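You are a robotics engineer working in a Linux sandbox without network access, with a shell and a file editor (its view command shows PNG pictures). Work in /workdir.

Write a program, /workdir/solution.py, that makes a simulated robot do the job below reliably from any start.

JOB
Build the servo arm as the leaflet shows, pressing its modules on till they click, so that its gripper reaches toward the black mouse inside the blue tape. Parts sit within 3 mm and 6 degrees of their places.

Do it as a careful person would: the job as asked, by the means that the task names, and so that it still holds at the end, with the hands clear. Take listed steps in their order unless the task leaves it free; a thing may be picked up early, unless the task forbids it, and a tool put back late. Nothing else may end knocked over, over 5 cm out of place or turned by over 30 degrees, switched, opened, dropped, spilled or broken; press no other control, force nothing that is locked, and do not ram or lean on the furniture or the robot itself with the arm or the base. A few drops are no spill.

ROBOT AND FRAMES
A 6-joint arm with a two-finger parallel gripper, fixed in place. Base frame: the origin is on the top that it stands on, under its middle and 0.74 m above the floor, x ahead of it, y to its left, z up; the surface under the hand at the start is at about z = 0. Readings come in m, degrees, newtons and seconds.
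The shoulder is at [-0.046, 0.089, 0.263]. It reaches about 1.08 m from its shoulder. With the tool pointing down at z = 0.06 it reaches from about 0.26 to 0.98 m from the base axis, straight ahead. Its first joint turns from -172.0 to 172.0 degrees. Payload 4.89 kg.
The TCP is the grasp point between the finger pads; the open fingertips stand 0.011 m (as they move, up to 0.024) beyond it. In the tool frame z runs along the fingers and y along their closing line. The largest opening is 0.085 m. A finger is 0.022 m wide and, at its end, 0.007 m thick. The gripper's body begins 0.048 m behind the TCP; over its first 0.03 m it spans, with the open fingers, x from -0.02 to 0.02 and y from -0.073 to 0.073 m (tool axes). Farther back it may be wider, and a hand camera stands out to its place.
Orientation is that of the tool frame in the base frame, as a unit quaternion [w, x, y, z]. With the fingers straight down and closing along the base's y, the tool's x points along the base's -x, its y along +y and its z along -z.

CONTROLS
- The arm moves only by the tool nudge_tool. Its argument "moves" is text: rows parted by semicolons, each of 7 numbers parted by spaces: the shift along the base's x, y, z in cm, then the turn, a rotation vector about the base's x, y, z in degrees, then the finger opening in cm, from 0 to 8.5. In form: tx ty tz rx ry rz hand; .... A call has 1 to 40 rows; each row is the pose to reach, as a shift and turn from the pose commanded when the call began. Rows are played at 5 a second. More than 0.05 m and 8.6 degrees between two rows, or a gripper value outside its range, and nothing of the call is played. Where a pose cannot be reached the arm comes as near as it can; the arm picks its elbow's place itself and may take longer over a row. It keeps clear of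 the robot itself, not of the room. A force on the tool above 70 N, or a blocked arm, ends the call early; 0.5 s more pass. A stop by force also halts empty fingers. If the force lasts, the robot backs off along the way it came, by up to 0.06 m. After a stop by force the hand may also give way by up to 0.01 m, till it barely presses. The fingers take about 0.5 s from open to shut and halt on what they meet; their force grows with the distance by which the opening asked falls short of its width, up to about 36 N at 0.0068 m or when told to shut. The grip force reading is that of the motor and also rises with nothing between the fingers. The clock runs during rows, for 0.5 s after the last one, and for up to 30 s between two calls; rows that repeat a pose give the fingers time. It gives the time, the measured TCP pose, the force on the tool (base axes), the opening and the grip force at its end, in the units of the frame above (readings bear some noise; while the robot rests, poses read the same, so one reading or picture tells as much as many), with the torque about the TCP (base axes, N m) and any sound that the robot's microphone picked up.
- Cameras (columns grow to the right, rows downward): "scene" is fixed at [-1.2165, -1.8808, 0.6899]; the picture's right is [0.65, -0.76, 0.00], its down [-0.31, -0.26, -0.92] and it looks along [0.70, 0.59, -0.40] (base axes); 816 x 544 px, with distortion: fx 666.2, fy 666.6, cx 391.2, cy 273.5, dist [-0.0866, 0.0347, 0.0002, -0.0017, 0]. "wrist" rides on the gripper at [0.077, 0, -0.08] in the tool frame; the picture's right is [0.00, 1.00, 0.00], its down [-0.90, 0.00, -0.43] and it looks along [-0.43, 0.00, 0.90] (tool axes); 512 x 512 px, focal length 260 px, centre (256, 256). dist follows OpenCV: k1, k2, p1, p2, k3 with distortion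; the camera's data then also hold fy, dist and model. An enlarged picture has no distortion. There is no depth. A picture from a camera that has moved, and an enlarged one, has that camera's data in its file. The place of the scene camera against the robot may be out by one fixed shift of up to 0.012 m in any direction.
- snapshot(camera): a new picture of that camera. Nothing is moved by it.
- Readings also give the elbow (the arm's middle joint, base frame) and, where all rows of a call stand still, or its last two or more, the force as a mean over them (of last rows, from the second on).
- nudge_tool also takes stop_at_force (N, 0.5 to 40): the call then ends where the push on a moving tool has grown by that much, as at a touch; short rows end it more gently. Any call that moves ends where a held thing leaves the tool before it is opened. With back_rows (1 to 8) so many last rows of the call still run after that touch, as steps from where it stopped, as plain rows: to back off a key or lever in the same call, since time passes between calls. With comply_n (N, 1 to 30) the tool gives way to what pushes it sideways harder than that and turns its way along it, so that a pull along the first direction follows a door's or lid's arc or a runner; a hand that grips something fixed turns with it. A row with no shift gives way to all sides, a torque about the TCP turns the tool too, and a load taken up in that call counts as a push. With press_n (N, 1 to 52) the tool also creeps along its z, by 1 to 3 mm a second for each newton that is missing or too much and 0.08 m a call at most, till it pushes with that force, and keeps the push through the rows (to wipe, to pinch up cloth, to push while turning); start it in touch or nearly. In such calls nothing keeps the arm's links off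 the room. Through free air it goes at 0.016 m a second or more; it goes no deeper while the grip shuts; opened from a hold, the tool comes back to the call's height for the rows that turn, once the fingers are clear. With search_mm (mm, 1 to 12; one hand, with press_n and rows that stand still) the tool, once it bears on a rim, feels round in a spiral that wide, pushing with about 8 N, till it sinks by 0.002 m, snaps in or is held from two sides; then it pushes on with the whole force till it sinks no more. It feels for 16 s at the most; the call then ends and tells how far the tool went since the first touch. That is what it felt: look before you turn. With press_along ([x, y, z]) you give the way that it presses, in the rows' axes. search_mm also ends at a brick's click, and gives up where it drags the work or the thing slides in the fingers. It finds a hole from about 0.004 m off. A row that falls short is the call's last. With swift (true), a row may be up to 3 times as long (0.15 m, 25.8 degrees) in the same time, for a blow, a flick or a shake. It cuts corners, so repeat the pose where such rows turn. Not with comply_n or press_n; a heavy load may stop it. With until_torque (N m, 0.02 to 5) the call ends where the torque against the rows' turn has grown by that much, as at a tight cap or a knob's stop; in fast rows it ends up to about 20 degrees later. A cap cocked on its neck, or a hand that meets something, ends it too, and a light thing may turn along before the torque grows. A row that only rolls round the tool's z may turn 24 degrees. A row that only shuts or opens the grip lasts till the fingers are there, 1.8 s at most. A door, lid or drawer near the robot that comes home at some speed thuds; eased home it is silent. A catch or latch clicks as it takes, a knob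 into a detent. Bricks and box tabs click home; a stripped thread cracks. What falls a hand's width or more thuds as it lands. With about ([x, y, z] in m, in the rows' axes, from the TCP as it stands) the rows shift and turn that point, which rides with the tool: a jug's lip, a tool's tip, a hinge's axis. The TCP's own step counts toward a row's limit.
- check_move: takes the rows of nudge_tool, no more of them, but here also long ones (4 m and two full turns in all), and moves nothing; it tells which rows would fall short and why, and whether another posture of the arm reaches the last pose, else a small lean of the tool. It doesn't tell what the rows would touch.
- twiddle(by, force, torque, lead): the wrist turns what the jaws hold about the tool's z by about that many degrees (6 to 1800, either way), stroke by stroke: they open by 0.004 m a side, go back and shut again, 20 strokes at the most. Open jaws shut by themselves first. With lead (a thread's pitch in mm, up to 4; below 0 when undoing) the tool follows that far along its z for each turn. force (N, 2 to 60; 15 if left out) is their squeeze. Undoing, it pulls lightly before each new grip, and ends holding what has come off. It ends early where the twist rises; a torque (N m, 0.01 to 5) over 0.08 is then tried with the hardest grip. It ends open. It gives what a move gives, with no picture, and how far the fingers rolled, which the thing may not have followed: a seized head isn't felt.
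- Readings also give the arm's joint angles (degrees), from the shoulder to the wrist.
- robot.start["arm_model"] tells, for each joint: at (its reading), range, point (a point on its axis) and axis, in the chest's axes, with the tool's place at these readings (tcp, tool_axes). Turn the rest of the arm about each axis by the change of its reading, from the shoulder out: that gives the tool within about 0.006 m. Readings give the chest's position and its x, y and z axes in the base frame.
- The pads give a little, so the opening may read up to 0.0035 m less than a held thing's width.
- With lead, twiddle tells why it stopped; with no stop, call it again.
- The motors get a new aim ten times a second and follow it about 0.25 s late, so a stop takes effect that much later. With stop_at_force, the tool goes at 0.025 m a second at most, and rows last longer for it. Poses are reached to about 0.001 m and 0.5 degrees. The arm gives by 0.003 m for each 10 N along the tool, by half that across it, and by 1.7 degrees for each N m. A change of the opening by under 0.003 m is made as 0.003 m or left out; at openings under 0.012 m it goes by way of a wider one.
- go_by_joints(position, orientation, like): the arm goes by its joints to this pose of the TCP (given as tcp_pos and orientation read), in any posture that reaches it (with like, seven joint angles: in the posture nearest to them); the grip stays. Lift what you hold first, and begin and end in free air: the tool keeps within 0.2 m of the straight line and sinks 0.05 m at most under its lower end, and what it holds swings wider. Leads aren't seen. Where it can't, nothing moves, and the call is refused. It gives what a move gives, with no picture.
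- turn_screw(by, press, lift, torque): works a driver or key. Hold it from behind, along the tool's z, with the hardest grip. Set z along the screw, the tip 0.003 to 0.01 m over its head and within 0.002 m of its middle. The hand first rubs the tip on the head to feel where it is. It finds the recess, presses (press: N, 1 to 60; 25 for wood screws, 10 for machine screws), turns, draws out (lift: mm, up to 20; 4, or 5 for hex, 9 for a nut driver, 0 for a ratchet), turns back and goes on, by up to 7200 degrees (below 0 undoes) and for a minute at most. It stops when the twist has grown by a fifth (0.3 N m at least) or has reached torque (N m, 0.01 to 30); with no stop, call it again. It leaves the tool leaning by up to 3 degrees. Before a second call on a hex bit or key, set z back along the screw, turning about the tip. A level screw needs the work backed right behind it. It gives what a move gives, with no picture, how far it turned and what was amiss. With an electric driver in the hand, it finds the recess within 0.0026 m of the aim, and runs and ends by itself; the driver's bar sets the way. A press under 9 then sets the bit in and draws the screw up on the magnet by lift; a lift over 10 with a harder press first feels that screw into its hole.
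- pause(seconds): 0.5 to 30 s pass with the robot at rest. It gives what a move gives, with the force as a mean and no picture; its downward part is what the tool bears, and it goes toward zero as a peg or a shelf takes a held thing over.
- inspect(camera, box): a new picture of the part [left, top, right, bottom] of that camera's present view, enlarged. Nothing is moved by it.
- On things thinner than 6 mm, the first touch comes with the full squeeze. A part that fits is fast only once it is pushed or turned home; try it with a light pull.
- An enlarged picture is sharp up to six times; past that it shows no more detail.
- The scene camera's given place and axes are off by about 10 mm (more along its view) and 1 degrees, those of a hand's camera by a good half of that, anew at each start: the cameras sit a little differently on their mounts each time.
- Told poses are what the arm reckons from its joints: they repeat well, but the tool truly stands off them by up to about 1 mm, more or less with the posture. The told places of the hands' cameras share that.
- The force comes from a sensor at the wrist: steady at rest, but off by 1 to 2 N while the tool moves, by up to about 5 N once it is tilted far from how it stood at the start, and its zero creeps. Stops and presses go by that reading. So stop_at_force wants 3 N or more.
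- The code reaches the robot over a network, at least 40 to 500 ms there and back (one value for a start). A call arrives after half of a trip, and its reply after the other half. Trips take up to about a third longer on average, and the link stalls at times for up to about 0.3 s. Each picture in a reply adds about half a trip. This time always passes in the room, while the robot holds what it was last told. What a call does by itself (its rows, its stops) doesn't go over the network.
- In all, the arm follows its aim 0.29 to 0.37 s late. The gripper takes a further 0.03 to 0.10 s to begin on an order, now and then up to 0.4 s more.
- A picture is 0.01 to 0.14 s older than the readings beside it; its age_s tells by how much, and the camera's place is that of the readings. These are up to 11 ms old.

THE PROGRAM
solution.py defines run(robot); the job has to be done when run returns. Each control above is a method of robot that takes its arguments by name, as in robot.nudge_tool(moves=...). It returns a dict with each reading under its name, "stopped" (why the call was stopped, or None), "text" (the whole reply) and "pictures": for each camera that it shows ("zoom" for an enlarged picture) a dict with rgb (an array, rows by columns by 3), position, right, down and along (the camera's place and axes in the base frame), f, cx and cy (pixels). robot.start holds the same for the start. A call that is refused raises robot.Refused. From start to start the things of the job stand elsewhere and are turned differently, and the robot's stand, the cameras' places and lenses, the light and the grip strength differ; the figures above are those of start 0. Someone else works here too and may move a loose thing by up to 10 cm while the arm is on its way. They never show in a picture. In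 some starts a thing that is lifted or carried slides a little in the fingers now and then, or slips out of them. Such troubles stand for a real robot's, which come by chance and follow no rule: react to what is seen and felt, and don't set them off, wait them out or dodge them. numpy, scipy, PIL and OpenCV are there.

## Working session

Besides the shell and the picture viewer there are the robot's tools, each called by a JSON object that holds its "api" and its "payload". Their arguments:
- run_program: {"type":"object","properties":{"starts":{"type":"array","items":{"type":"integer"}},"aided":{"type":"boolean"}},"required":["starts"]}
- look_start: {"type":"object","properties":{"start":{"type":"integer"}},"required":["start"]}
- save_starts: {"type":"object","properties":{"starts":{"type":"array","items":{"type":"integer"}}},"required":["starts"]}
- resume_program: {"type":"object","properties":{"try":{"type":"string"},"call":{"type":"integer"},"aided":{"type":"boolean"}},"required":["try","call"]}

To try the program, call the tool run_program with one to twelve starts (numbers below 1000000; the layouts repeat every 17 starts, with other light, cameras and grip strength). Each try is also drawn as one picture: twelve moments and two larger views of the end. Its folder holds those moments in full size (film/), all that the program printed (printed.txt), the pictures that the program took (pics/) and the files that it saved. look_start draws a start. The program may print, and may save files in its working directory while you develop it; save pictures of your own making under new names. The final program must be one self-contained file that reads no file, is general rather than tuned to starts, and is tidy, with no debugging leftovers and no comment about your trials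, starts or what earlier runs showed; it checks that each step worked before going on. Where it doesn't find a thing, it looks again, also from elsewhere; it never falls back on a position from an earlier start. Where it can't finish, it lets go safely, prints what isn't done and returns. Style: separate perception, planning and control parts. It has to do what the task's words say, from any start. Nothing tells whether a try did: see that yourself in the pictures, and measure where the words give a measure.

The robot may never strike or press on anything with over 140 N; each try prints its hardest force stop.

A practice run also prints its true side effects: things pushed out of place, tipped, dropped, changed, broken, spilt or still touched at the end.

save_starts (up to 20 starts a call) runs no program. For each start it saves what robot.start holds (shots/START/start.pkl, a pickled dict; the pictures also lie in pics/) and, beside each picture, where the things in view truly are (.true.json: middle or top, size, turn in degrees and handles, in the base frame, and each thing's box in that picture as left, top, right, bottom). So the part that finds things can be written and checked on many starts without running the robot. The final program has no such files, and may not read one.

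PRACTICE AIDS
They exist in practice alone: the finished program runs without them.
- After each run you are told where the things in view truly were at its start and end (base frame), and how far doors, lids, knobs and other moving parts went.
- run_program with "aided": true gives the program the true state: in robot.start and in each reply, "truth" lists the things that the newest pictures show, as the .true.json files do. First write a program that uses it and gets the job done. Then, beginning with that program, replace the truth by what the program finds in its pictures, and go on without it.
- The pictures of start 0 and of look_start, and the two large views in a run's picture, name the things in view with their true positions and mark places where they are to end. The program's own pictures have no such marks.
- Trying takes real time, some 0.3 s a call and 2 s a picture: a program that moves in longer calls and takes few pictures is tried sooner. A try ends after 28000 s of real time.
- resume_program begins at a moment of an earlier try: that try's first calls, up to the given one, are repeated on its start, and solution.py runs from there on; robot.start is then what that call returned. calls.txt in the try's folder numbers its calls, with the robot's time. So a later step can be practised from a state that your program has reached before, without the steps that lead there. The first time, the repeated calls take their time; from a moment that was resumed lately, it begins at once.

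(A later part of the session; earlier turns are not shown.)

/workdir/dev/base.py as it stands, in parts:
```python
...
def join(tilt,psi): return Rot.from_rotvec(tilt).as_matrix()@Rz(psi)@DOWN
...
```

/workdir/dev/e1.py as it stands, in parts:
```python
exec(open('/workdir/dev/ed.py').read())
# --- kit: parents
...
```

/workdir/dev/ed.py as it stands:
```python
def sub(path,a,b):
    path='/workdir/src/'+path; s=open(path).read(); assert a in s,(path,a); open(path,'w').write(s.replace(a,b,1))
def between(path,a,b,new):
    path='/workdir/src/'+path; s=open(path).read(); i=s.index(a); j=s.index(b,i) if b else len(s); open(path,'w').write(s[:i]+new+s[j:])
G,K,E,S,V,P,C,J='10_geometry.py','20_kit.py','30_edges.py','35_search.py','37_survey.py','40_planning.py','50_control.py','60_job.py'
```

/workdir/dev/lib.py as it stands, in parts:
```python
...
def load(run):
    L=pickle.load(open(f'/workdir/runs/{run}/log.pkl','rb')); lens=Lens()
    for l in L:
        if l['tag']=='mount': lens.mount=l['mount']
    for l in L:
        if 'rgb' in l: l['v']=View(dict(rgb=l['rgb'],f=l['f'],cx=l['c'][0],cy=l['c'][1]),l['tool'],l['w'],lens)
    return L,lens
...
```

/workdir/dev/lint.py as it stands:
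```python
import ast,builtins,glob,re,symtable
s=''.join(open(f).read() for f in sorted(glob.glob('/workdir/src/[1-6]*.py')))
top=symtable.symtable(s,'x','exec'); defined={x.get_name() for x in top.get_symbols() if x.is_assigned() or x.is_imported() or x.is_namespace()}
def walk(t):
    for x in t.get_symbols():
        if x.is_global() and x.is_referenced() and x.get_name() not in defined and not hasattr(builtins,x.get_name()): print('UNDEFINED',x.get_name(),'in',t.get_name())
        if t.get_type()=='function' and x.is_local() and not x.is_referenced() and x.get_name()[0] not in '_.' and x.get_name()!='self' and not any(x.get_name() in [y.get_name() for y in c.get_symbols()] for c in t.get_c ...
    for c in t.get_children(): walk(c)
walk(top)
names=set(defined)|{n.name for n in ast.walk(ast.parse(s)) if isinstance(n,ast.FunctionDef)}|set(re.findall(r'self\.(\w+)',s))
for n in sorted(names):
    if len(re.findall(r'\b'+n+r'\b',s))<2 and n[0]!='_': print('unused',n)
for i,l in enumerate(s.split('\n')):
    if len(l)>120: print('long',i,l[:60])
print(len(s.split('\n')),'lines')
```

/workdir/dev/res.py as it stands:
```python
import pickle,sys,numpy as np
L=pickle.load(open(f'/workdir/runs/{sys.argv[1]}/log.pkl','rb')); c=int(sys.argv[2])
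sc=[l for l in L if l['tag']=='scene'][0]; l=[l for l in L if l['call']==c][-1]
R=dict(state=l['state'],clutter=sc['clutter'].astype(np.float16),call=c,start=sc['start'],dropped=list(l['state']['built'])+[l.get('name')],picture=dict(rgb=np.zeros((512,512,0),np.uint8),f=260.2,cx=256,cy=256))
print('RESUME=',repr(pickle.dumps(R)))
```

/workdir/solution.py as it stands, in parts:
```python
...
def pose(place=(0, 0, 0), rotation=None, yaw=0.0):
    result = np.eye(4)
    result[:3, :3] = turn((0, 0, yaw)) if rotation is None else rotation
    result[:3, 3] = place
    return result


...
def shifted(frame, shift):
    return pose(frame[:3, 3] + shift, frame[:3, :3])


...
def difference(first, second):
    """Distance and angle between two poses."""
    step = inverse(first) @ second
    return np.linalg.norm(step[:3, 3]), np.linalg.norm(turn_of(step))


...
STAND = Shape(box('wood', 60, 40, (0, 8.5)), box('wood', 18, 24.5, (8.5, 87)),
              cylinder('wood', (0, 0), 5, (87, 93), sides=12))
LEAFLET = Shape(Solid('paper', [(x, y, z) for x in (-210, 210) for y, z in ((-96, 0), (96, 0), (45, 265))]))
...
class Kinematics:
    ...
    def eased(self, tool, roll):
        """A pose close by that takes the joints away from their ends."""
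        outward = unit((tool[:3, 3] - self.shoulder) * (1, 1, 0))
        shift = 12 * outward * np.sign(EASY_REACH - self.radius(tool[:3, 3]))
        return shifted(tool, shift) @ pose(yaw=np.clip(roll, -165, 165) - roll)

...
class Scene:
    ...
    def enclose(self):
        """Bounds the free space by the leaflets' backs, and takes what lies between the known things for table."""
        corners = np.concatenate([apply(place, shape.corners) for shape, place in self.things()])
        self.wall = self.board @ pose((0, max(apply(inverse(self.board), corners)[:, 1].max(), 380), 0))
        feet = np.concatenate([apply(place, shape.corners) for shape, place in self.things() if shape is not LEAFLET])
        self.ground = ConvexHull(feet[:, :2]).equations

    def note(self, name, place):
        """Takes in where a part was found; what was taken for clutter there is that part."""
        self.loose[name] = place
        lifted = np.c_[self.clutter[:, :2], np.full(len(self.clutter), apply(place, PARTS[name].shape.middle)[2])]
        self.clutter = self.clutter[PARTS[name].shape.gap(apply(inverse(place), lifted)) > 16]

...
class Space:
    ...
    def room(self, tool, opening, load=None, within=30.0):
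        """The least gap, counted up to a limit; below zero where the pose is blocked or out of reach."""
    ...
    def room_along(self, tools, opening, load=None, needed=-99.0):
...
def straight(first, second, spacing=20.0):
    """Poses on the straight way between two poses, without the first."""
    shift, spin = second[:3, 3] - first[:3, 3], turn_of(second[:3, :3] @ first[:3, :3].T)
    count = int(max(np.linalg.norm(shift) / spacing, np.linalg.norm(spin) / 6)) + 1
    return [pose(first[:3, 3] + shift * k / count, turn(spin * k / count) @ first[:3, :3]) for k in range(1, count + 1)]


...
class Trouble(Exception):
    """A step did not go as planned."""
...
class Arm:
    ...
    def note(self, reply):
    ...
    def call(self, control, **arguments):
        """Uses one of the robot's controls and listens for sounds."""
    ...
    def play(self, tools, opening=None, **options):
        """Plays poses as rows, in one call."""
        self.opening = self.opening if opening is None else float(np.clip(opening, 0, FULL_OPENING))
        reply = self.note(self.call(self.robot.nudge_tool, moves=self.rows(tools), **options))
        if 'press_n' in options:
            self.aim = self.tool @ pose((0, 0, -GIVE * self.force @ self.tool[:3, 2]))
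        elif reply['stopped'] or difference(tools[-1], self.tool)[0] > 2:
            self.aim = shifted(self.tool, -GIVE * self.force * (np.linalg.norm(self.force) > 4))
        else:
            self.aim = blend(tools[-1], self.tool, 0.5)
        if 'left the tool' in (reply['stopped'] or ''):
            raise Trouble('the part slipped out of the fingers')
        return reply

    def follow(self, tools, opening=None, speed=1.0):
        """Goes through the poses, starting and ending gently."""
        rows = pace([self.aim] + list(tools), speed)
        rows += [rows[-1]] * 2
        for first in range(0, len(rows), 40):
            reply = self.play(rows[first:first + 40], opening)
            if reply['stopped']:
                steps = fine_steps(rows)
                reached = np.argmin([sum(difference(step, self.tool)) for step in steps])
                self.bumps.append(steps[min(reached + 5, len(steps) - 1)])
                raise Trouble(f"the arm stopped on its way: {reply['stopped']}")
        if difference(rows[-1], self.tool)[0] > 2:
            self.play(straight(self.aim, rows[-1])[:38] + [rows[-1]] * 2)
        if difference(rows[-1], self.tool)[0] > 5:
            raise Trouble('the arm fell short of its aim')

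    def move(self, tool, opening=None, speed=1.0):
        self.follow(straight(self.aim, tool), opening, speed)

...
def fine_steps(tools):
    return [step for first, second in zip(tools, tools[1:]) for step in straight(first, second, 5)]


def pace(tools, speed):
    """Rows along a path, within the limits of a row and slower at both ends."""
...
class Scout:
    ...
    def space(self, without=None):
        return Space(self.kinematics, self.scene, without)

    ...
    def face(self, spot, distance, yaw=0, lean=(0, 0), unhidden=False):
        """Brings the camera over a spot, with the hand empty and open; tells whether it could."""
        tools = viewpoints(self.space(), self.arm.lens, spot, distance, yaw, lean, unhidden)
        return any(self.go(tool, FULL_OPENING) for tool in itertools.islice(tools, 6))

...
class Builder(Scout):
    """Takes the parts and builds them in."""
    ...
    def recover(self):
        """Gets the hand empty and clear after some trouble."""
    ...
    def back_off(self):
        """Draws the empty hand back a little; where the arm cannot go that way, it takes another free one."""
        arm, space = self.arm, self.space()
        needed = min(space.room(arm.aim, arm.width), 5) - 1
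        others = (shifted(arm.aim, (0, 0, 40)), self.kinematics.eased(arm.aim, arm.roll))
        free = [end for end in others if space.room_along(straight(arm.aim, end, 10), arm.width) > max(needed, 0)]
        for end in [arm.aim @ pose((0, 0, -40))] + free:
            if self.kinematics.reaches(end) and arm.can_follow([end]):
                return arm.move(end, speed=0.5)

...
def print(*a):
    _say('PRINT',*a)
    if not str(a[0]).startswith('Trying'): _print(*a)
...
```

{"api": "run_program", "payload": {"starts": [8010,71], "aided": true}}

```text
start 8010: the program ran to its end; ended at 836 s after 497 calls; force stops 0; side effects: none; picture: runs/068_start8010/film.png
truly, at the start (base frame, m): arm battery middle [0.445, 0.2, 0.013], turned 4.0 degrees; black mouse middle [0.459, 0.431, 0.016], turned 178.0 degrees; servo controller middle [0.302, 0.113, 0.012], turned -155.0 degrees; red stop button middle [0.47, 0.054, 0.013], turned -8.0 degrees; base servo middle [0.921, 0.335, 0.024], turned 83.0 degrees; turntable middle [0.977, 0.183, 0.012], turned 120.0 degrees; shoulder servo middle [0.889, 0.096, 0.024], turned -17.0 degrees; upper arm link middle [0.816, 0.437, 0.039], turned 147.0 degrees; blue elbow servo middle [0.972, 0.465, 0.024], turned -63.0 degrees; forearm tube middle [0.661, 0.419, 0.013], turned -20.0 degrees; counterweight middle [0.853, 0.271, 0.008], turned -64.0 degrees; wrist servo middle [0.415, 0.282, 0.033], turned -165.0 degrees; white camera middle [0.53, 0.131, 0.013], turned -166.0 degrees
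truly, at the end (base frame, m): arm battery middle [0.651, 0.222, 0.029], turned 0.0 degrees; black mouse middle [0.571, 0.305, 0.03], turned 0.0 degrees; servo controller middle [0.733, 0.222, 0.029], turned 0.0 degrees; red stop button middle [0.57, 0.222, 0.03], turned -1.0 degrees; base servo middle [0.72, 0.305, 0.04], turned 0.0 degrees; turntable middle [0.73, 0.305, 0.066], turned 180.0 degrees; shoulder servo middle [0.738, 0.305, 0.091], turned 0.0 degrees; upper arm link middle [0.73, 0.305, 0.144], turned 180.0 degrees; blue elbow servo middle [0.737, 0.305, 0.197], turned 0.0 degrees; forearm tube middle [0.691, 0.305, 0.223], turned 0.0 degrees; counterweight middle [0.76, 0.305, 0.234], turned 0.0 degrees; wrist servo middle [0.595, 0.304, 0.215], turned 0.0 degrees; small gripper middle [0.57, 0.305, 0.162], turned -180.0 degrees; white camera middle [0.595, 0.305, 0.251], turned 0.0 degrees; arm base board middle [0.655, 0.27, 0.019], turned 0.0 degrees
The servo arm is built.
drops 0 slips 0 other retries 0

start 71: the program ran to its end; ended at 876 s after 494 calls; force stops 0; side effects: none; picture: runs/068_start71/film.png
truly, at the start (base frame, m): arm battery middle [0.445, 0.2, 0.013], turned 4.0 degrees; black mouse middle [0.459, 0.431, 0.016], turned 178.0 degrees; servo controller middle [0.302, 0.113, 0.012], turned -155.0 degrees; red stop button middle [0.47, 0.054, 0.013], turned -8.0 degrees; base servo middle [0.921, 0.335, 0.024], turned 83.0 degrees; turntable middle [0.977, 0.183, 0.012], turned 120.0 degrees; shoulder servo middle [0.889, 0.096, 0.024], turned -17.0 degrees; upper arm link middle [0.816, 0.437, 0.039], turned 147.0 degrees; blue elbow servo middle [0.972, 0.465, 0.024], turned -63.0 degrees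; forearm tube middle [0.661, 0.419, 0.013], turned -20.0 degrees; counterweight middle [0.853, 0.271, 0.008], turned -64.0 degrees; wrist servo middle [0.415, 0.282, 0.033], turned -165.0 degrees; small gripper middle [0.346, 0.401, 0.06], turned -113.0 degrees; white camera middle [0.53, 0.131, 0.013], turned -166.0 degrees
truly, at the end (base frame, m): arm battery middle [0.651, 0.222, 0.029], turned 0.0 degrees; black mouse middle [0.57, 0.305, 0.03], turned 0.0 degrees; servo controller middle [0.733, 0.222, 0.029], turned 0.0 degrees; red stop button middle [0.57, 0.222, 0.03], turned 0.0 degrees; base servo middle [0.72, 0.305, 0.04], turned 0.0 degrees; turntable middle [0.73, 0.305, 0.066], turned -180.0 degrees; shoulder servo middle [0.738, 0.305, 0.091], turned 0.0 degrees; upper arm link middle [0.73, 0.305, 0.144], turned 180.0 degrees; blue elbow servo middle [0.737, 0.305, 0.197], turned 0.0 degrees; forearm tube middle [0.691, 0.305, 0.223], turned 0.0 degrees; counterweight middle [0.76, 0.305, 0.234], turned 0.0 degrees; wrist servo middle [0.595, 0.304, 0.215], turned 0.0 degrees; small gripper middle [0.57, 0.305, 0.162], turned -180.0 degrees; white camera middle [0.595, 0.305, 0.251], turned 0.0 degrees; arm base board middle [0.655, 0.27, 0.019], turned 0.0 degrees
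The servo arm is built.
drops 0 slips 0 other retries 0
```

```bash
cd /workdir; grep -E "calibrate|recognise|surveyed|examine|search|study|far_apart|fit_mate|slide" runs/068_start8010/log.txt | cut -c1-200
```

```text
[22 33s]    calibrate [0.96 0.99 0.86 0.96 0.93 0.93] [654.96 269.97   0.38] [-0.06  0.02 -0.34] mount [ 79.67  -4.21 -81.36] (0.6s)
[22 33s]    calibrate [0.96 0.99 0.86 0.96 0.93 0.92] [654.96 269.97   0.38] [-0.07  0.02 -0.35] mount [ 79.66  -4.19 -81.36] (0.6s)
[82 106s]    recognise 103 spots, missing [] low [('controller', 0.74)] (100.6s)
[82 106s] surveyed 3866
[85 142s]    examine battery 1.20 [-0.07 -0.45 -0.4 ] [-0.    0.    0.01] (0.2s)
[93 152s]    slide_in_hand [ 0.16 -0.02  0.2 ] [ 0.   -2.13  0.01] (0.1s)
[93 152s]    fit_mate [0.96] [ 0.25 -0.24  0.2 ] [-0.    0.   -0.04] (0.1s)
[99 164s]    examine battery 1.19 [ 0.39 -0.37  0.09] [0.   0.   0.17] (0.1s)
[102 171s]    examine mouse 0.94 [0.14 0.41 0.38] [0.   0.   0.03] (0.3s)
[110 186s]    slide_in_hand [ 0.2  -0.05 -0.39] [ 0.01 -1.37  0.01] (0.1s)
[110 186s]    fit_mate [0.99] [-0.85 -0.59  0.22] [0.   0.01 0.  ] (0.3s)
[116 195s]    examine mouse 0.92 [ 0.98 -0.06  0.52] [-0.   -0.01 -0.49] (0.2s)
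[119 200s]    examine stop button 0.98 [ 0.01 -0.81  0.06] [ 0. -0. -0.] (0.3s)
[127 211s]    fit_mate [1.] [0.77 0.58 0.17] [-0.    0.   -0.02] (0.3s)
[138 235s]    examine controller 0.86 [-0.55 -0.29  0.18] [ 0.  -0.  -0.5] (0.4s)
[150 253s]    examine controller 0.84 [-0.1  -0.04  0.28] [ 0.   -0.   -0.41] (0.4s)
[153 258s]    examine controller 0.82 [-0.01 -0.45  0.2 ] [0.   0.   0.07] (0.5s)
[161 272s]    fit_mate [0.99] [0.01 0.98 0.34] [ 0.01 -0.01  0.09] (0.5s)
[174 296s]    examine base servo 0.93 [ 0.36  0.27 -0.08] [ 0.   -0.    0.03] (0.5s)
[186 316s]    examine base servo 0.94 [ 0.13  0.1  -0.01] [-0.   -0.   -0.45] (0.5s)
[189 319s]    examine base servo 0.92 [-0.04 -0.14  0.04] [-0.    0.01  0.12] (0.6s)
[197 330s]    fit_mate [0.96] [-0.15 -0.77  0.07] [-0.   -0.    0.03] (0.3s)
[214 362s]    examine turntable 0.95 [-0.73 -0.17  0.15] [-0.   -0.    0.67] (0.4s)
[226 381s]    examine turntable 0.96 [ 0.4  -0.03 -0.09] [-0.   -0.   -0.05] (0.5s)
[229 387s]    examine turntable 0.96 [ 0.4  -0.12 -0.08] [-0.    0.   -0.46] (0.6s)
[237 399s]    fit_mate [0.83] [-0.18  0.67  0.18] [ 0.   -0.01 -0.01] (0.3s)
[255 431s]    examine shoulder servo 0.88 [-0.33 -0.65  0.09] [-0.    0.   -0.14] (0.3s)
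[263 442s]    fit_mate [1.] [-0.1   0.29  0.1 ] [ 0.   -0.   -0.03] (0.3s)
[279 470s]    examine elbow servo 0.89 [-0.55 -0.04  0.03] [-0.    0.   -0.24] (0.4s)
[291 488s]    examine elbow servo 0.89 [0.83 0.09 0.04] [ 0.    0.   -0.19] (0.3s)
[294 496s]    examine counterweight 1.04 [-0.51 -0.26 -0.18] [ 0.   -0.   -0.37] (0.3s)
[306 513s]    examine counterweight 1.02 [-0.07  0.28 -0.19] [ 0.   -0.    0.04] (0.4s)
[309 519s]    examine upper arm link 0.95 [-0.28 -0.06 -0.13] [-0.    0.    0.37] (0.2s)
[317 530s]    fit_mate [0.91] [0.13 0.17 0.03] [ 0.   -0.   -0.01] (0.3s)
[333 558s]    examine elbow servo 0.82 [ 0.21 -0.09  0.06] [0.01 0.   0.21] (0.4s)
[341 571s]    fit_mate [1.] [ 0.15  0.38 -0.03] [-0. -0. -0.] (0.3s)
[358 600s]    examine forearm 0.84 [0.12 0.39 0.28] [-0.   -0.   -0.06] (0.4s)
[366 611s]    slide_in_hand [-0.03 -0.    0.73] [0.01 0.74 0.01] (0.1s)
[366 611s]    fit_mate [0.74] [ 0.13  0.16 -0.  ] [ 0.   -0.   -0.01] (0.2s)
[383 640s]    examine counterweight 0.89 [ 0.16 -0.42 -0.02] [0.   0.   0.01] (0.3s)
[391 653s]    fit_mate [1.] [0.13 0.52 0.06] [-0.   -0.   -0.01] (0.2s)
[407 680s]    examine wrist servo 0.98 [-0.15 -1.07 -0.06] [-0.    0.   -0.15] (0.5s)
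[418 697s]    fit_mate [1.] [0.11 0.03 0.02] [-0.    0.   -0.01] (0.2s)
[435 728s]    examine gripper 0.94 [ 0.08 -0.22 -0.04] [ 0.01 -0.   -0.3 ] (0.3s)
[446 742s]    fit_mate [0.87] [-0.24 -0.59  0.03] [-0.    0.    0.02] (0.4s)
[463 771s]    examine camera 0.92 [-0.13 -0.83  0.05] [-0.   -0.   -0.24] (0.4s)
[471 786s]    fit_mate [1.] [-0.29 -0.15 -0.01] [-0. -0. -0.] (0.6s)
[489 818s]    examine battery 1.06 [ 0.71 -0.34 -0.03] [-0.   -0.   -0.13] (0.5s)
[489 818s]    fit_mate [0.9  0.84] [0.52 0.14 0.09] [ 0.01 -0.   -0.11] (0.8s)
[495 828s]    examine mouse 0.86 [ 0.5  -0.44  0.2 ] [-0.   -0.   -0.86] (1.1s)
[495 828s]    fit_mate [0.99 0.97] [-0.18 -0.34  0.12] [-0.    0.   -0.06] (1.0s)
```

```bash
cd /workdir; python - <<'E'
import pickle,glob
s=pickle.load(open('shots/8016/start.pkl','rb'))
src=''.join(open(f).read() for f in sorted(glob.glob('src/[1-6]*.py')))
src+=f'''
def run(robot):
    robot.start['arm_model']={s['arm_model']!r}; robot.start['chest position']={s['chest position']!r}
    b=Builder(robot); sc=b.scene; sc.table=0.0; sc.board=pose((583.5,-343,0),yaw=-45)
    sc.fixtures=[(LEAFLET,pose((802,-125,0),yaw=-45)),(STAND,pose((332,-170,0),yaw=-45))]; sc.enclose()
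    b.arm.opening=b.arm.width
    print('room',b.space().room(b.arm.aim,b.arm.width))
    try: b.arm.move(b.arm.aim@pose((0,0,-40)))
    except Trouble as t: print(t)
    print(b.arm.tool[:3,3],[x[:3,3] for x in b.arm.bumps])
    for _ in range(2):
        try: b.recover()
        except Trouble as t: print(t)
        print(b.arm.tool[:3,3],len(b.arm.bumps),b.space().room(b.arm.aim,b.arm.width))
    print(b.face(sc.board[:3,3],520),b.arm.tool[:3,3],len(b.arm.bumps))
'''
open('solution.py','w').write(src)
E
```

```text
(no output)
```

{"api": "resume_program", "payload": {"try": "065_start8016", "call": 675, "aided": true}}

```text
start 8016: the program crashed; ended at 1333 s after 5 calls; force stops 0; side effects: none; picture: runs/069_start8016/film.png
truly, at the start (base frame, m): arm battery middle [0.49, -0.046, 0.013], turned -57.0 degrees; black mouse middle [0.601, -0.16, 0.016], turned -48.0 degrees; servo controller middle [0.407, -0.131, 0.012], turned -117.0 degrees; base servo middle [0.619, -0.605, 0.024], turned -173.0 degrees; turntable middle [0.703, -0.572, 0.012], turned 95.0 degrees; shoulder servo middle [0.761, -0.666, 0.024], turned -67.0 degrees; upper arm link middle [0.854, -0.571, 0.039], turned 158.0 degrees; blue elbow servo middle [0.845, -0.418, 0.024], turned 53.0 degrees; forearm tube middle [0.776, -0.293, 0.013], turned -50.0 degrees; counterweight middle [0.685, -0.212, 0.008], turned -25.0 degrees; small gripper middle [0.215, -0.215, 0.06], turned 156.0 degrees; white camera middle [0.488, -0.135, 0.013], turned 141.0 degrees; wooden gripper stand middle [0.332, -0.17, 0.047], turned -45.0 degrees; arm base board middle [0.583, -0.343, 0.019], turned -45.0 degrees
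truly, at the end (base frame, m): arm battery middle [0.546, -0.373, 0.029], turned -45.0 degrees; black mouse middle [0.548, -0.258, 0.03], turned -45.0 degrees; servo controller middle [0.605, -0.432, 0.029], turned -45.0 degrees; red stop button middle [0.489, -0.317, 0.03], turned -133.0 degrees; turntable middle [0.661, -0.371, 0.066], turned 135.0 degrees; shoulder servo middle [0.667, -0.377, 0.091], turned -45.0 degrees; upper arm link middle [0.661, -0.371, 0.144], turned 135.0 degrees; blue elbow servo middle [0.667, -0.377, 0.197], turned -45.0 degrees; forearm tube middle [0.634, -0.344, 0.224], turned -45.0 degrees; counterweight middle [0.683, -0.393, 0.234], turned -45.0 degrees; wrist servo middle [0.456, 0.014, 0.026], turned 150.0 degrees; small gripper middle [0.302, -0.313, 0.06], turned 150.0 degrees; white camera middle [0.486, -0.132, 0.013], turned 120.0 degrees; green terminal block middle [0.32, 0.041, 0.011], turned -45.0 degrees; round buzzer middle [0.283, 0.007, 0.009], turned -45.0 degrees; green terminal block middle [0.299, 0.097, 0.011], turned -45.0 degrees
room -36.524782383945535
the arm stopped on its way: stopped in row 3: the arm was blocked (hand on something outside); the commanded pose is now the measured one
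[478.2  14.9  50.8] [array([507.79471438,  31.90487758,  71.54351992])]
[478.2  14.9  50.9] 1 -36.408817570008296
[478.2  14.9  50.9] 1 -36.408817570008296
Traceback (most recent call last):
  File "solution.py", line 2760, in run
    print(b.face(sc.board[:3,3],520),b.arm.tool[:3,3],len(b.arm.bumps))
          ~~~~~~^^^^^^^^^^^^^^^^^^^^
  File "solution.py", line 2219, in face
    return any(self.go(tool, FULL_OPENING) for tool in itertools.islice(tools, 6))
  File "solution.py", line 2219, in <genexpr>
    return any(self.go(tool, FULL_OPENING) for tool in itertools.islice(tools, 6))
               ~~~~~~~^^^^^^^^^^^^^^^^^^^^
  File "solution.py", line 2212, in go
    arm.follow(way, opening)
    ~~~~~~~~~~^^^^^^^^^^^^^^
  File "solution.py", line 2120, in follow
    raise Trouble(f"the arm stopped on its way: {reply['stopped']}")
<run_path>.Trouble: the arm stopped on its way: stopped in row 4: the arm was blocked; the commanded pose is now the measured one
```

```bash
cd /workdir; cat > /tmp/e.py <<'E'
exec(open('/workdir/dev/ed.py').read())
between(C,'    def follow(self','        if difference(rows[-1], self.tool)[0] > 2:','''    def follow(self, tools, opening=None, speed=1.0):
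        """Goes through the poses, starting and ending gently."""
        way = [self.aim] + list(tools)
        rows = pace(way, speed)
        rows += [rows[-1]] * 2
        for first in range(0, len(rows), 40):
            reply = self.play(rows[first:first + 40], opening)
            if reply['stopped']:
                self.recoil(way)
                raise Trouble(f"the arm stopped on its way: {reply['stopped']}")
''')
sub(C,'''    def move(self, tool, opening=None, speed=1.0):''','''    def recoil(self, way):
        """Goes back a little along a way on which the arm ran into something, and notes the spot."""
        steps = way[:1] + fine_steps(way)
        reached = int(np.argmin([sum(difference(step, self.tool)) for step in steps]))
        self.bumps.append(steps[min(reached + 4, len(steps) - 1)])
        self.play(steps[max(reached - 4, 0):reached + 1][::-1])

    def move(self, tool, opening=None, speed=1.0):''')
sub(J,"""        needed = min(space.room(arm.aim, arm.width), 5) - 1
        others = (shifted(arm.aim, (0, 0, 40)), self.kinematics.eased(arm.aim, arm.roll))
        free = [end for end in others if space.room_along(straight(arm.aim, end, 10), arm.width) > max(needed, 0)]
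""","""        needed = np.clip(space.room(arm.aim, arm.width), -50, 5) - 1
        others = (shifted(arm.aim, (0, 0, 40)), self.kinematics.eased(arm.aim, arm.roll))
        free = [end for end in others if space.room_along(straight(arm.aim, end, 10), arm.width) > needed]
""")
E
python /tmp/e.py; python - <<'E'
import pickle,glob
s=pickle.load(open('shots/8016/start.pkl','rb'))
src=''.join(open(f).read() for f in sorted(glob.glob('src/[1-6]*.py')))
src+=f'''
def run(robot):
    robot.start['arm_model']={s['arm_model']!r}; robot.start['chest position']={s['chest position']!r}
    b=Builder(robot); sc=b.scene; sc.table=0.0; sc.board=pose((583.5,-343,0),yaw=-45)
    sc.fixtures=[(LEAFLET,pose((802,-125,0),yaw=-45)),(STAND,pose((332,-170,0),yaw=-45))]; sc.enclose()
    b.arm.opening=b.arm.width
    b.arm.move(b.arm.aim@pose((0,0,22)))
    print('room',b.space().room(b.arm.aim,b.arm.width),b.arm.tool[:3,3])
    try: b.arm.move(b.arm.aim@pose((0,0,-60)))
    except Trouble as t: print(t)
    print(b.arm.tool[:3,3],[x[:3,3] for x in b.arm.bumps])
    for _ in range(1):
        try: b.recover()
        except Trouble as t: print(t)
        print(b.arm.tool[:3,3],len(b.arm.bumps),b.space().room(b.arm.aim,b.arm.width))
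    print(b.face(sc.board[:3,3],520),b.arm.tool[:3,3],len(b.arm.bumps))
'''
open('solution.py','w').write(src)
E
```

```text
(no output)
```

{"api": "resume_program", "payload": {"try": "065_start8016", "call": 675, "aided": true}}

```text
start 8016: the program ran to its end; ended at 1343 s after 9 calls; force stops 0; side effects: none; picture: runs/070_start8016/film.png
truly, at the start (base frame, m): arm battery middle [0.49, -0.046, 0.013], turned -57.0 degrees; black mouse middle [0.601, -0.16, 0.016], turned -48.0 degrees; servo controller middle [0.407, -0.131, 0.012], turned -117.0 degrees; base servo middle [0.619, -0.605, 0.024], turned -173.0 degrees; turntable middle [0.703, -0.572, 0.012], turned 95.0 degrees; shoulder servo middle [0.761, -0.666, 0.024], turned -67.0 degrees; upper arm link middle [0.854, -0.571, 0.039], turned 158.0 degrees; blue elbow servo middle [0.845, -0.418, 0.024], turned 53.0 degrees; forearm tube middle [0.776, -0.293, 0.013], turned -50.0 degrees; counterweight middle [0.685, -0.212, 0.008], turned -25.0 degrees; small gripper middle [0.215, -0.215, 0.06], turned 156.0 degrees; white camera middle [0.488, -0.135, 0.013], turned 141.0 degrees; wooden gripper stand middle [0.332, -0.17, 0.047], turned -45.0 degrees; arm base board middle [0.583, -0.343, 0.019], turned -45.0 degrees
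truly, at the end (base frame, m): arm battery middle [0.546, -0.373, 0.029], turned -45.0 degrees; black mouse middle [0.548, -0.258, 0.03], turned -45.0 degrees; servo controller middle [0.605, -0.432, 0.029], turned -45.0 degrees; red stop button middle [0.489, -0.317, 0.03], turned -133.0 degrees; base servo middle [0.654, -0.364, 0.04], turned -45.0 degrees; turntable middle [0.661, -0.371, 0.066], turned 135.0 degrees; shoulder servo middle [0.667, -0.377, 0.091], turned -45.0 degrees; upper arm link middle [0.661, -0.371, 0.144], turned 135.0 degrees; blue elbow servo middle [0.667, -0.377, 0.197], turned -45.0 degrees; forearm tube middle [0.634, -0.344, 0.224], turned -45.0 degrees; counterweight middle [0.683, -0.393, 0.234], turned -45.0 degrees; wrist servo middle [0.445, 0.018, 0.026], turned 151.0 degrees; small gripper middle [0.302, -0.313, 0.06], turned 150.0 degrees; arm base board middle [0.584, -0.343, 0.019], turned -45.0 degrees
room -100.0 [466.1   5.4  37.9]
the arm stopped on its way: stopped in row 3: the arm was blocked (hand on something outside); the commanded pose is now the measured one
[479.3  14.7  49.7] [array([493.29486141,  22.46527044,  57.72007051])]
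[479.   14.5  90.2] 1 -36.322100617966726
True [ 647.8 -385.4  439.8] 1
```

```bash
cd /workdir; cat runs/070_start8016/calls.txt | tail -10; sed -i "s/^def run(robot):\n    robot.start/XX/" solution.py; python - <<'E'
s=open('/workdir/solution.py').read()
s=s.replace("""        reply = self.note(self.call(self.robot.nudge_tool, moves=self.rows(tools), **options))
""","""        text = self.rows(tools); reply = self.note(self.call(self.robot.nudge_tool, moves=text, **options)); print(text[:200],'->',self.tool[:3,3],reply['stopped'],[l for l in reply['text'].splitlines() if 'lean' in l])
""").replace("    print(b.face(","    #print(b.face(")
open('/workdir/solution.py','w').write(s)
E
```

```text
675 1327.2 s nudge_tool
676 1328.9 s nudge_tool
677 1330.3 s nudge_tool
678 1331.7 s nudge_tool
679 1332.8 s nudge_tool
680 1334.1 s nudge_tool
681 1334.3 s check_move
682 1336.3 s nudge_tool
683 1337.0 s check_move
684 1342.5 s nudge_tool
```

{"api": "resume_program", "payload": {"try": "065_start8016", "call": 675, "aided": true}}

```text
start 8016: the program ran to its end; ended at 1338 s after 7 calls; force stops 0; side effects: arm wrist is still touched; picture: runs/071_start8016/film.png
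truly, at the start (base frame, m): arm battery middle [0.49, -0.046, 0.013], turned -57.0 degrees; black mouse middle [0.601, -0.16, 0.016], turned -48.0 degrees; servo controller middle [0.407, -0.131, 0.012], turned -117.0 degrees; base servo middle [0.619, -0.605, 0.024], turned -173.0 degrees; turntable middle [0.703, -0.572, 0.012], turned 95.0 degrees; shoulder servo middle [0.761, -0.666, 0.024], turned -67.0 degrees; upper arm link middle [0.854, -0.571, 0.039], turned 158.0 degrees; blue elbow servo middle [0.845, -0.418, 0.024], turned 53.0 degrees; forearm tube middle [0.776, -0.293, 0.013], turned -50.0 degrees; counterweight middle [0.685, -0.212, 0.008], turned -25.0 degrees; small gripper middle [0.215, -0.215, 0.06], turned 156.0 degrees; white camera middle [0.488, -0.135, 0.013], turned 141.0 degrees; wooden gripper stand middle [0.332, -0.17, 0.047], turned -45.0 degrees; arm base board middle [0.583, -0.343, 0.019], turned -45.0 degrees
truly, at the end (base frame, m): arm battery middle [0.546, -0.373, 0.029], turned -45.0 degrees; black mouse middle [0.548, -0.258, 0.03], turned -45.0 degrees; servo controller middle [0.605, -0.432, 0.029], turned -45.0 degrees; red stop button middle [0.489, -0.317, 0.03], turned -133.0 degrees; turntable middle [0.661, -0.371, 0.066], turned 135.0 degrees; shoulder servo middle [0.667, -0.377, 0.091], turned -45.0 degrees; upper arm link middle [0.661, -0.371, 0.144], turned 135.0 degrees; blue elbow servo middle [0.667, -0.377, 0.197], turned -45.0 degrees; forearm tube middle [0.634, -0.344, 0.224], turned -45.0 degrees; counterweight middle [0.683, -0.393, 0.234], turned -45.0 degrees; wrist servo middle [0.442, 0.014, 0.029], turned 150.0 degrees; small gripper middle [0.302, -0.313, 0.06], turned 150.0 degrees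; white camera middle [0.486, -0.132, 0.013], turned 120.0 degrees; green terminal block middle [0.32, 0.041, 0.011], turned -45.0 degrees; round buzzer middle [0.283, 0.007, 0.009], turned -45.0 degrees; green terminal block middle [0.299, 0.097, 0.011], turned -45.0 degrees
-0.753 -0.465 -0.653 0.000 0.000 0.000 6.470; -1.507 -0.930 -1.306 0.000 0.000 0.000 6.470; -1.507 -0.930 -1.306 0.000 0.000 0.000 6.470; -1.507 -0.930 -1.306 0.000 0.000 0.000 6.470 -> [466.1   5.5  37.8] None []
0.079 0.028 0.160 -0.270 -0.379 0.140 6.470; 0.079 0.028 0.160 -0.270 -0.379 0.140 6.470; 0.079 0.028 0.160 -0.270 -0.379 0.140 6.470 -> [466.1   5.5  37.9] None []
room -100.0 [466.1   5.5  37.9]
1.035 0.633 0.882 0.000 0.000 0.000 6.470; 3.105 1.899 2.646 0.000 0.000 0.000 6.470; 4.140 2.532 3.528 0.000 0.000 0.000 6.470; 4.140 2.532 3.528 0.000 0.000 0.000 6.470; 4.140 2.532 3.528 0.000 0.00 -> [469.4   6.3  51. ] stopped in row 3: the arm was blocked (hand on something outside); the commanded pose is now the measured one ['the wrist leant on something, up to 32 N']
0.653 0.575 -0.798 0.056 -0.133 -0.066 6.470; 0.308 0.364 -1.092 0.056 -0.133 -0.066 6.470; -0.037 0.153 -1.386 0.056 -0.133 -0.066 6.470; -0.382 -0.058 -1.680 0.056 -0.133 -0.066 6.470 -> [468.3   7.2  37.6] None []
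the arm stopped on its way: stopped in row 3: the arm was blocked (hand on something outside); the commanded pose is now the measured one
[468.3   7.2  37.6] [array([487.66348913,  19.22621635,  53.01605641])]
0.000 0.000 0.000 0.000 0.000 0.000 6.470; 0.000 0.000 0.000 0.000 0.000 0.000 6.470 -> [468.3   7.2  37.6] None []
0.000 0.000 0.667 0.000 0.000 0.000 6.470; 0.000 0.000 2.000 0.000 0.000 0.000 6.470; 0.000 0.000 3.333 0.000 0.000 0.000 6.470; 0.000 0.000 4.000 0.000 0.000 0.000 6.470; 0.000 0.000 4.000 0.000 0.00 -> [465.7   5.5  74.2] None []
[465.7   5.5  74.2] 1 -21.27199460817144
```

```bash
cd /workdir && cat mk.sh && ls src dev | head -100 && sh mk.sh final && wc -l solution.py && python dev/lint.py | grep -v "unused local"
```

```text
cd /workdir
case $1 in
 final) cat src/[1-6]*.py > solution.py;;
 survey) (cat src/[1-6]*.py dev/hooks.py; echo "SURVEY_ONLY=True") > solution.py;;
 drop) (cat src/[1-6]*.py dev/hooks.py; echo "DROP=$2") > solution.py;;
 tip) (cat src/[1-6]*.py dev/hooks.py; echo "TIP=True") > solution.py;;
 resume) (cat src/[1-6]*.py dev/hooks.py; python dev/res.py $2 $3; echo "DROP=${4:-0}") > solution.py;;
 *) cat src/[1-6]*.py dev/hooks.py > solution.py;;
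esac
python -c "import solution"
dev:
aided.py
base.py
collect.py
colours.py
depth.py
depth_m0.txt
depth_m1.txt
depth_r0.txt
depth_r1.txt
dry.py
e0.txt
e1.py
e1.txt
ed.py
evalstudy.py
expo.py
final_027.py
final_038.py
final_047.py
final_056.py
final_065.py
fit0.py
flip.py
flip2.py
force.py
held.py
hooks.py
lib.py
links.py
lint.py
mkset.py
models0.py
mont.py
mont2.py
mouse.py
o.png
rel.py
rel_after.txt
rel_before.txt
rel_now.txt
replay.py
res.py
scenes.pkl
src_018
src_021
src_026
src_027
src_038
src_047
src_056
src_065
stop_at.py
stress.py
stress2.py
stress_a.txt
stress_b.txt
stress_c.txt
stress_d.txt
studies.pkl
sv
t1.py
t10.py
t11.py
t12.py
t13.py
t14.py
t15.py
t16.py
t17.py
t18.py
t19.py
t2.py
t20.py
t21.py
t22.py
t23.py
t24.py
t25.py
t26.py
t27.py
t28.py
t29.py
t2b.py
t3.py
t30.py
t31.py
t32.py
t33.py
t34.py
t35.pkl
t35.py
t36.py
t37.py
t38.py
t39.py
t4.py
t40.py
t41.py
t42.py
2751 solution.py
unused run
2752 lines
```

```bash
cd /workdir && diff -r dev/src_065 src | head -300
```

```text
diff -r dev/src_065/30_edges.py src/30_edges.py
14a15
> CLIPPED = 250       # a colour value from which on the true one may be brighter than the camera can show
46c47,49
<         return blurred(self.rgb.astype(np.float32), 0.8)
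---
>         """The picture without its grain; what is too bright for the camera is taken to be as grey as it can be."""
>         grey = (self.rgb / self.lens.table).max(2, keepdims=True) * self.lens.table
>         return blurred(np.where(self.rgb < CLIPPED, self.rgb, grey).astype(np.float32), 0.8)
diff -r dev/src_065/35_search.py src/35_search.py
11,12c11,12
<     """The commonest grey in some views."""
<     colours = np.concatenate([view.smooth[::4, ::4].reshape(-1, 3) for view in views])
---
>     """The commonest grey in some views; if that is too bright for the camera, the shadows on it tell its hue."""
>     colours = np.concatenate([blurred(view.rgb.astype(np.float32), 0.8)[::4, ::4].reshape(-1, 3) for view in views])
14,15c14,19
<     grey = (np.ptp(colours, axis=1) < 0.25 * light) & (light > 0.45 * np.percentile(light, 90))
<     return np.median(colours[grey], axis=0)
---
>     greys = colours[(np.ptp(colours, axis=1) < 0.25 * light) & (light > 0.45 * np.percentile(light, 90))]
>     common, shaded = np.median(greys, axis=0), greys[(greys.max(1) < CLIPPED) & (greys.min(1) > 0.6 * CLIPPED)]
>     if common.max() < CLIPPED or not len(shaded):
>         return common
>     hue = np.median(shaded, axis=0)
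>     return hue * (common / hue).max()
245c249,250
<     return fit_board(place, view).place if likeness > 0.6 else None
---
>     found = fit_board(place, view)
>     return found.place if likeness > (0.4 if found.support[0] > 0.75 else 0.6) else None
diff -r dev/src_065/40_planning.py src/40_planning.py
270c270,272
<             gap = min(gap, -box_corners(boxes, inverse(self.scene.wall) @ tool)[..., 1].max())
---
>             outward, bound = self.scene.wall[:3, 1], self.scene.wall[:3, 1] @ self.scene.wall[:3, 3]
>             gap = min(gap, bound - (box_corners(boxes, tool) @ outward).max(),
>                       *(bound - max(first @ outward, second @ outward) - radius for first, second, radius in solved[1]))
diff -r dev/src_065/50_control.py src/50_control.py
27a28
>         self.bumps = []                     # the poses for which the tool was heading when the arm ran into something
64c65,68
<         """Asks the robot whether it could go along a way, and then on to a few more poses."""
---
>         """Whether the robot says that it could go along a way and on to a few more poses, and has not bumped there."""
>         for bump in self.bumps:
>             if any(is_near(bump, step, 10, 8) for step in fine_steps([self.aim, *tools, *then])):
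>                 return False
84c88,89
<         rows = pace([self.aim] + list(tools), speed)
---
>         way = [self.aim] + list(tools)
>         rows = pace(way, speed)
88a94
>                 self.recoil(way)
94a101,107
>     def recoil(self, way):
>         """Goes back a little along a way on which the arm ran into something, and notes the spot."""
>         steps = way[:1] + fine_steps(way)
>         reached = int(np.argmin([sum(difference(step, self.tool)) for step in steps]))
>         self.bumps.append(steps[min(reached + 4, len(steps) - 1)])
>         self.play(steps[max(reached - 4, 0):reached + 1][::-1])
> 
136a150,153
> 
> 
> def fine_steps(tools):
>     return [step for first, second in zip(tools, tools[1:]) for step in straight(first, second, 5)]
diff -r dev/src_065/60_job.py src/60_job.py
477c477
<         needed = min(space.room(arm.aim, arm.width), 5) - 1
---
>         needed = np.clip(space.room(arm.aim, arm.width), -50, 5) - 1
479c479
<         free = [end for end in others if space.room_along(straight(arm.aim, end, 10), arm.width) > max(needed, 0)]
---
>         free = [end for end in others if space.room_along(straight(arm.aim, end, 10), arm.width) > needed]
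```

```bash
cd /workdir && cat src/50_control.py
```

```text
# ======================================================================================
# Control
# ======================================================================================

GIVE = 0.37                 # mm by which the arm yields to each newton along the tool
MOST_TRIES = 16             # for each part
MOST_TILT = 5.0             # of a part in the fingers that is to be pressed home


class Trouble(Exception):
    """A step did not go as planned."""


SETBACKS = (Trouble, ValueError, LookupError, cv2.error)    # also what a fit raises on a picture that shows too little


class Arm:
    """Moves the tool and takes pictures."""

    def __init__(self, robot):
        self.robot = robot
        self.lens = Lens()
        self.opening = FULL_OPENING         # as last asked for
        self.camera_offsets = []
        self.sounds = []
        self.bumps = []                     # the poses for which the tool was heading when the arm ran into something
        self.note(robot.start)
        self.aim = self.tool

    def note(self, reply):
        w, x, y, z = reply['orientation']
        self.tool = pose(np.array(reply['tcp_pos']) * 1000, Rotation.from_quat([x, y, z, w]).as_matrix())
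        self.width = reply['width'] * 1000
        self.roll = reply['joint angles'][-1]
        self.force = np.array(reply['ft_force'])
        self.torque = np.array(reply['ft_torque'])
        return reply

    def call(self, control, **arguments):
        """Uses one of the robot's controls and listens for sounds."""
        try:
            reply = control(**arguments)
        except self.robot.Refused as refusal:
            raise Trouble(f'the robot refused: {refusal}') from refusal
        for line in reply.get('text', '').splitlines():
            if line.startswith('heard'):
                self.sounds += re.findall('[a-z]+', line)[1:]
        return reply

    def clicked(self):
        return 'snap' in self.sounds or 'click' in self.sounds

    def rows(self, tools):
        """Poses as the text of rows."""
        rows, spin = [], np.zeros(3)
        for tool in tools:
            short = turn_of(tool[:3, :3] @ self.aim[:3, :3].T)
            spin = min((short, short - 360 * unit(short)), key=lambda way: np.linalg.norm(way - spin))
            rows.append(np.r_[(tool[:3, 3] - self.aim[:3, 3]) / 10, spin, self.opening / 10])
        return '; '.join(' '.join(f'{value:.3f}' for value in row) for row in rows)

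    def can_follow(self, tools, then=()):
        """Whether the robot says that it could go along a way and on to a few more poses, and has not bumped there."""
        for bump in self.bumps:
            if any(is_near(bump, step, 10, 8) for step in fine_steps([self.aim, *tools, *then])):
                return False
        some = tools[::-1][::len(tools) // 37 + 1][::-1] + list(then)
        return 'fall short' not in self.call(self.robot.check_move, moves=self.rows(some))['text']

    def play(self, tools, opening=None, **options):
        """Plays poses as rows, in one call."""
        self.opening = self.opening if opening is None else float(np.clip(opening, 0, FULL_OPENING))
        reply = self.note(self.call(self.robot.nudge_tool, moves=self.rows(tools), **options))
        if 'press_n' in options:
            self.aim = self.tool @ pose((0, 0, -GIVE * self.force @ self.tool[:3, 2]))
        elif reply['stopped'] or difference(tools[-1], self.tool)[0] > 2:
            self.aim = shifted(self.tool, -GIVE * self.force * (np.linalg.norm(self.force) > 4))
        else:
            self.aim = blend(tools[-1], self.tool, 0.5)
        if 'left the tool' in (reply['stopped'] or ''):
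            raise Trouble('the part slipped out of the fingers')
        return reply

    def follow(self, tools, opening=None, speed=1.0):
        """Goes through the poses, starting and ending gently."""
        way = [self.aim] + list(tools)
        rows = pace(way, speed)
        rows += [rows[-1]] * 2
        for first in range(0, len(rows), 40):
            reply = self.play(rows[first:first + 40], opening)
            if reply['stopped']:
                self.recoil(way)
                raise Trouble(f"the arm stopped on its way: {reply['stopped']}")
        if difference(rows[-1], self.tool)[0] > 2:
            self.play(straight(self.aim, rows[-1])[:38] + [rows[-1]] * 2)
        if difference(rows[-1], self.tool)[0] > 5:
            raise Trouble('the arm fell short of its aim')

    def recoil(self, way):
        """Goes back a little along a way on which the arm ran into something, and notes the spot."""
        steps = way[:1] + fine_steps(way)
        reached = int(np.argmin([sum(difference(step, self.tool)) for step in steps]))
        self.bumps.append(steps[min(reached + 4, len(steps) - 1)])
        self.play(steps[max(reached - 4, 0):reached + 1][::-1])

    def move(self, tool, opening=None, speed=1.0):
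        self.follow(straight(self.aim, tool), opening, speed)

    def feel(self, tool, force, spacing=5.0):
        """Goes straight to a pose unless the tool meets something; tells whether it did."""
        rows = straight(self.aim, tool, spacing)
        return bool(self.play(rows[:39] + [rows[:39][-1]], stop_at_force=force)['stopped'])

    def ease(self):
        """Takes the push off the tool."""
        for _ in range(3):
            if -self.force @ self.tool[:3, 2] < 3:
                break
            self.play([self.tool] * 3)

    def fingers(self, opening, rows=3):
        return self.play([self.aim] * rows, opening)

    def view(self, points=None, pad=1.25, window=None):
        """A picture; enlarged on the given points or window, if any."""
        if points is not None:
            whole = self.robot.start['pictures']['wrist']
            pixels = View(whole, self.tool, self.width, self.lens).pixels(points)
            side = whole['rgb'].shape[0]
            low, high = np.clip(pixels.min(0), 0, side), np.clip(pixels.max(0), 0, side)
            size = int(np.clip((high - low).max() * pad, side / 5, side - 2))
            left, top = np.clip((low + high - size) / 2, 0, side - size)
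            window = (left, top, left + size, top + size)
        if window is None:
            picture = self.call(self.robot.snapshot, camera='wrist')['pictures']['wrist']
        else:
            picture = self.call(self.robot.inspect, camera='wrist', box=[int(v) for v in window])['pictures']['zoom']
        axes = Rotation.from_matrix(np.c_[picture['right'], picture['down'], picture['along']]).as_matrix()
        told = pose(np.array(picture['position']) * 1000, axes) @ inverse(TOLD_MOUNT)
        self.camera_offsets.append(told[:3, 3] - self.tool[:3, 3])
        told = shifted(told, -np.mean(self.camera_offsets, axis=0))
        return View(picture, blend(self.tool, told, 0.5), self.width, self.lens)


def blend(first, second, share):
    step = turn_of(second[:3, :3] @ first[:3, :3].T)
    return pose(first[:3, 3] + share * (second - first)[:3, 3], turn(step * share) @ first[:3, :3])


def fine_steps(tools):
    return [step for first, second in zip(tools, tools[1:]) for step in straight(first, second, 5)]


def pace(tools, speed):
    """Rows along a path, within the limits of a row and slower at both ends."""
    efforts = [max(shift / 44, spin / 8) / speed for shift, spin in map(difference, tools, tools[1:])]
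    marks = np.r_[0, np.cumsum(efforts)] + np.arange(len(tools)) * 1e-9
    count = int(np.ceil(marks[-1] + 1.2))
    steps = np.minimum(np.minimum(np.arange(1, count + 1), np.arange(count, 0, -1)) * 0.4, 1)
    while steps.sum() < marks[-1]:
        steps = np.insert(steps, len(steps) // 2, 1.0)
    places = np.interp(np.cumsum(steps) / steps.sum() * marks[-1], marks, np.arange(len(tools)))
    return [blend(tools[min(int(at), len(tools) - 2)], tools[min(int(at), len(tools) - 2) + 1],
                  at - min(int(at), len(tools) - 2)) for at in places]
```

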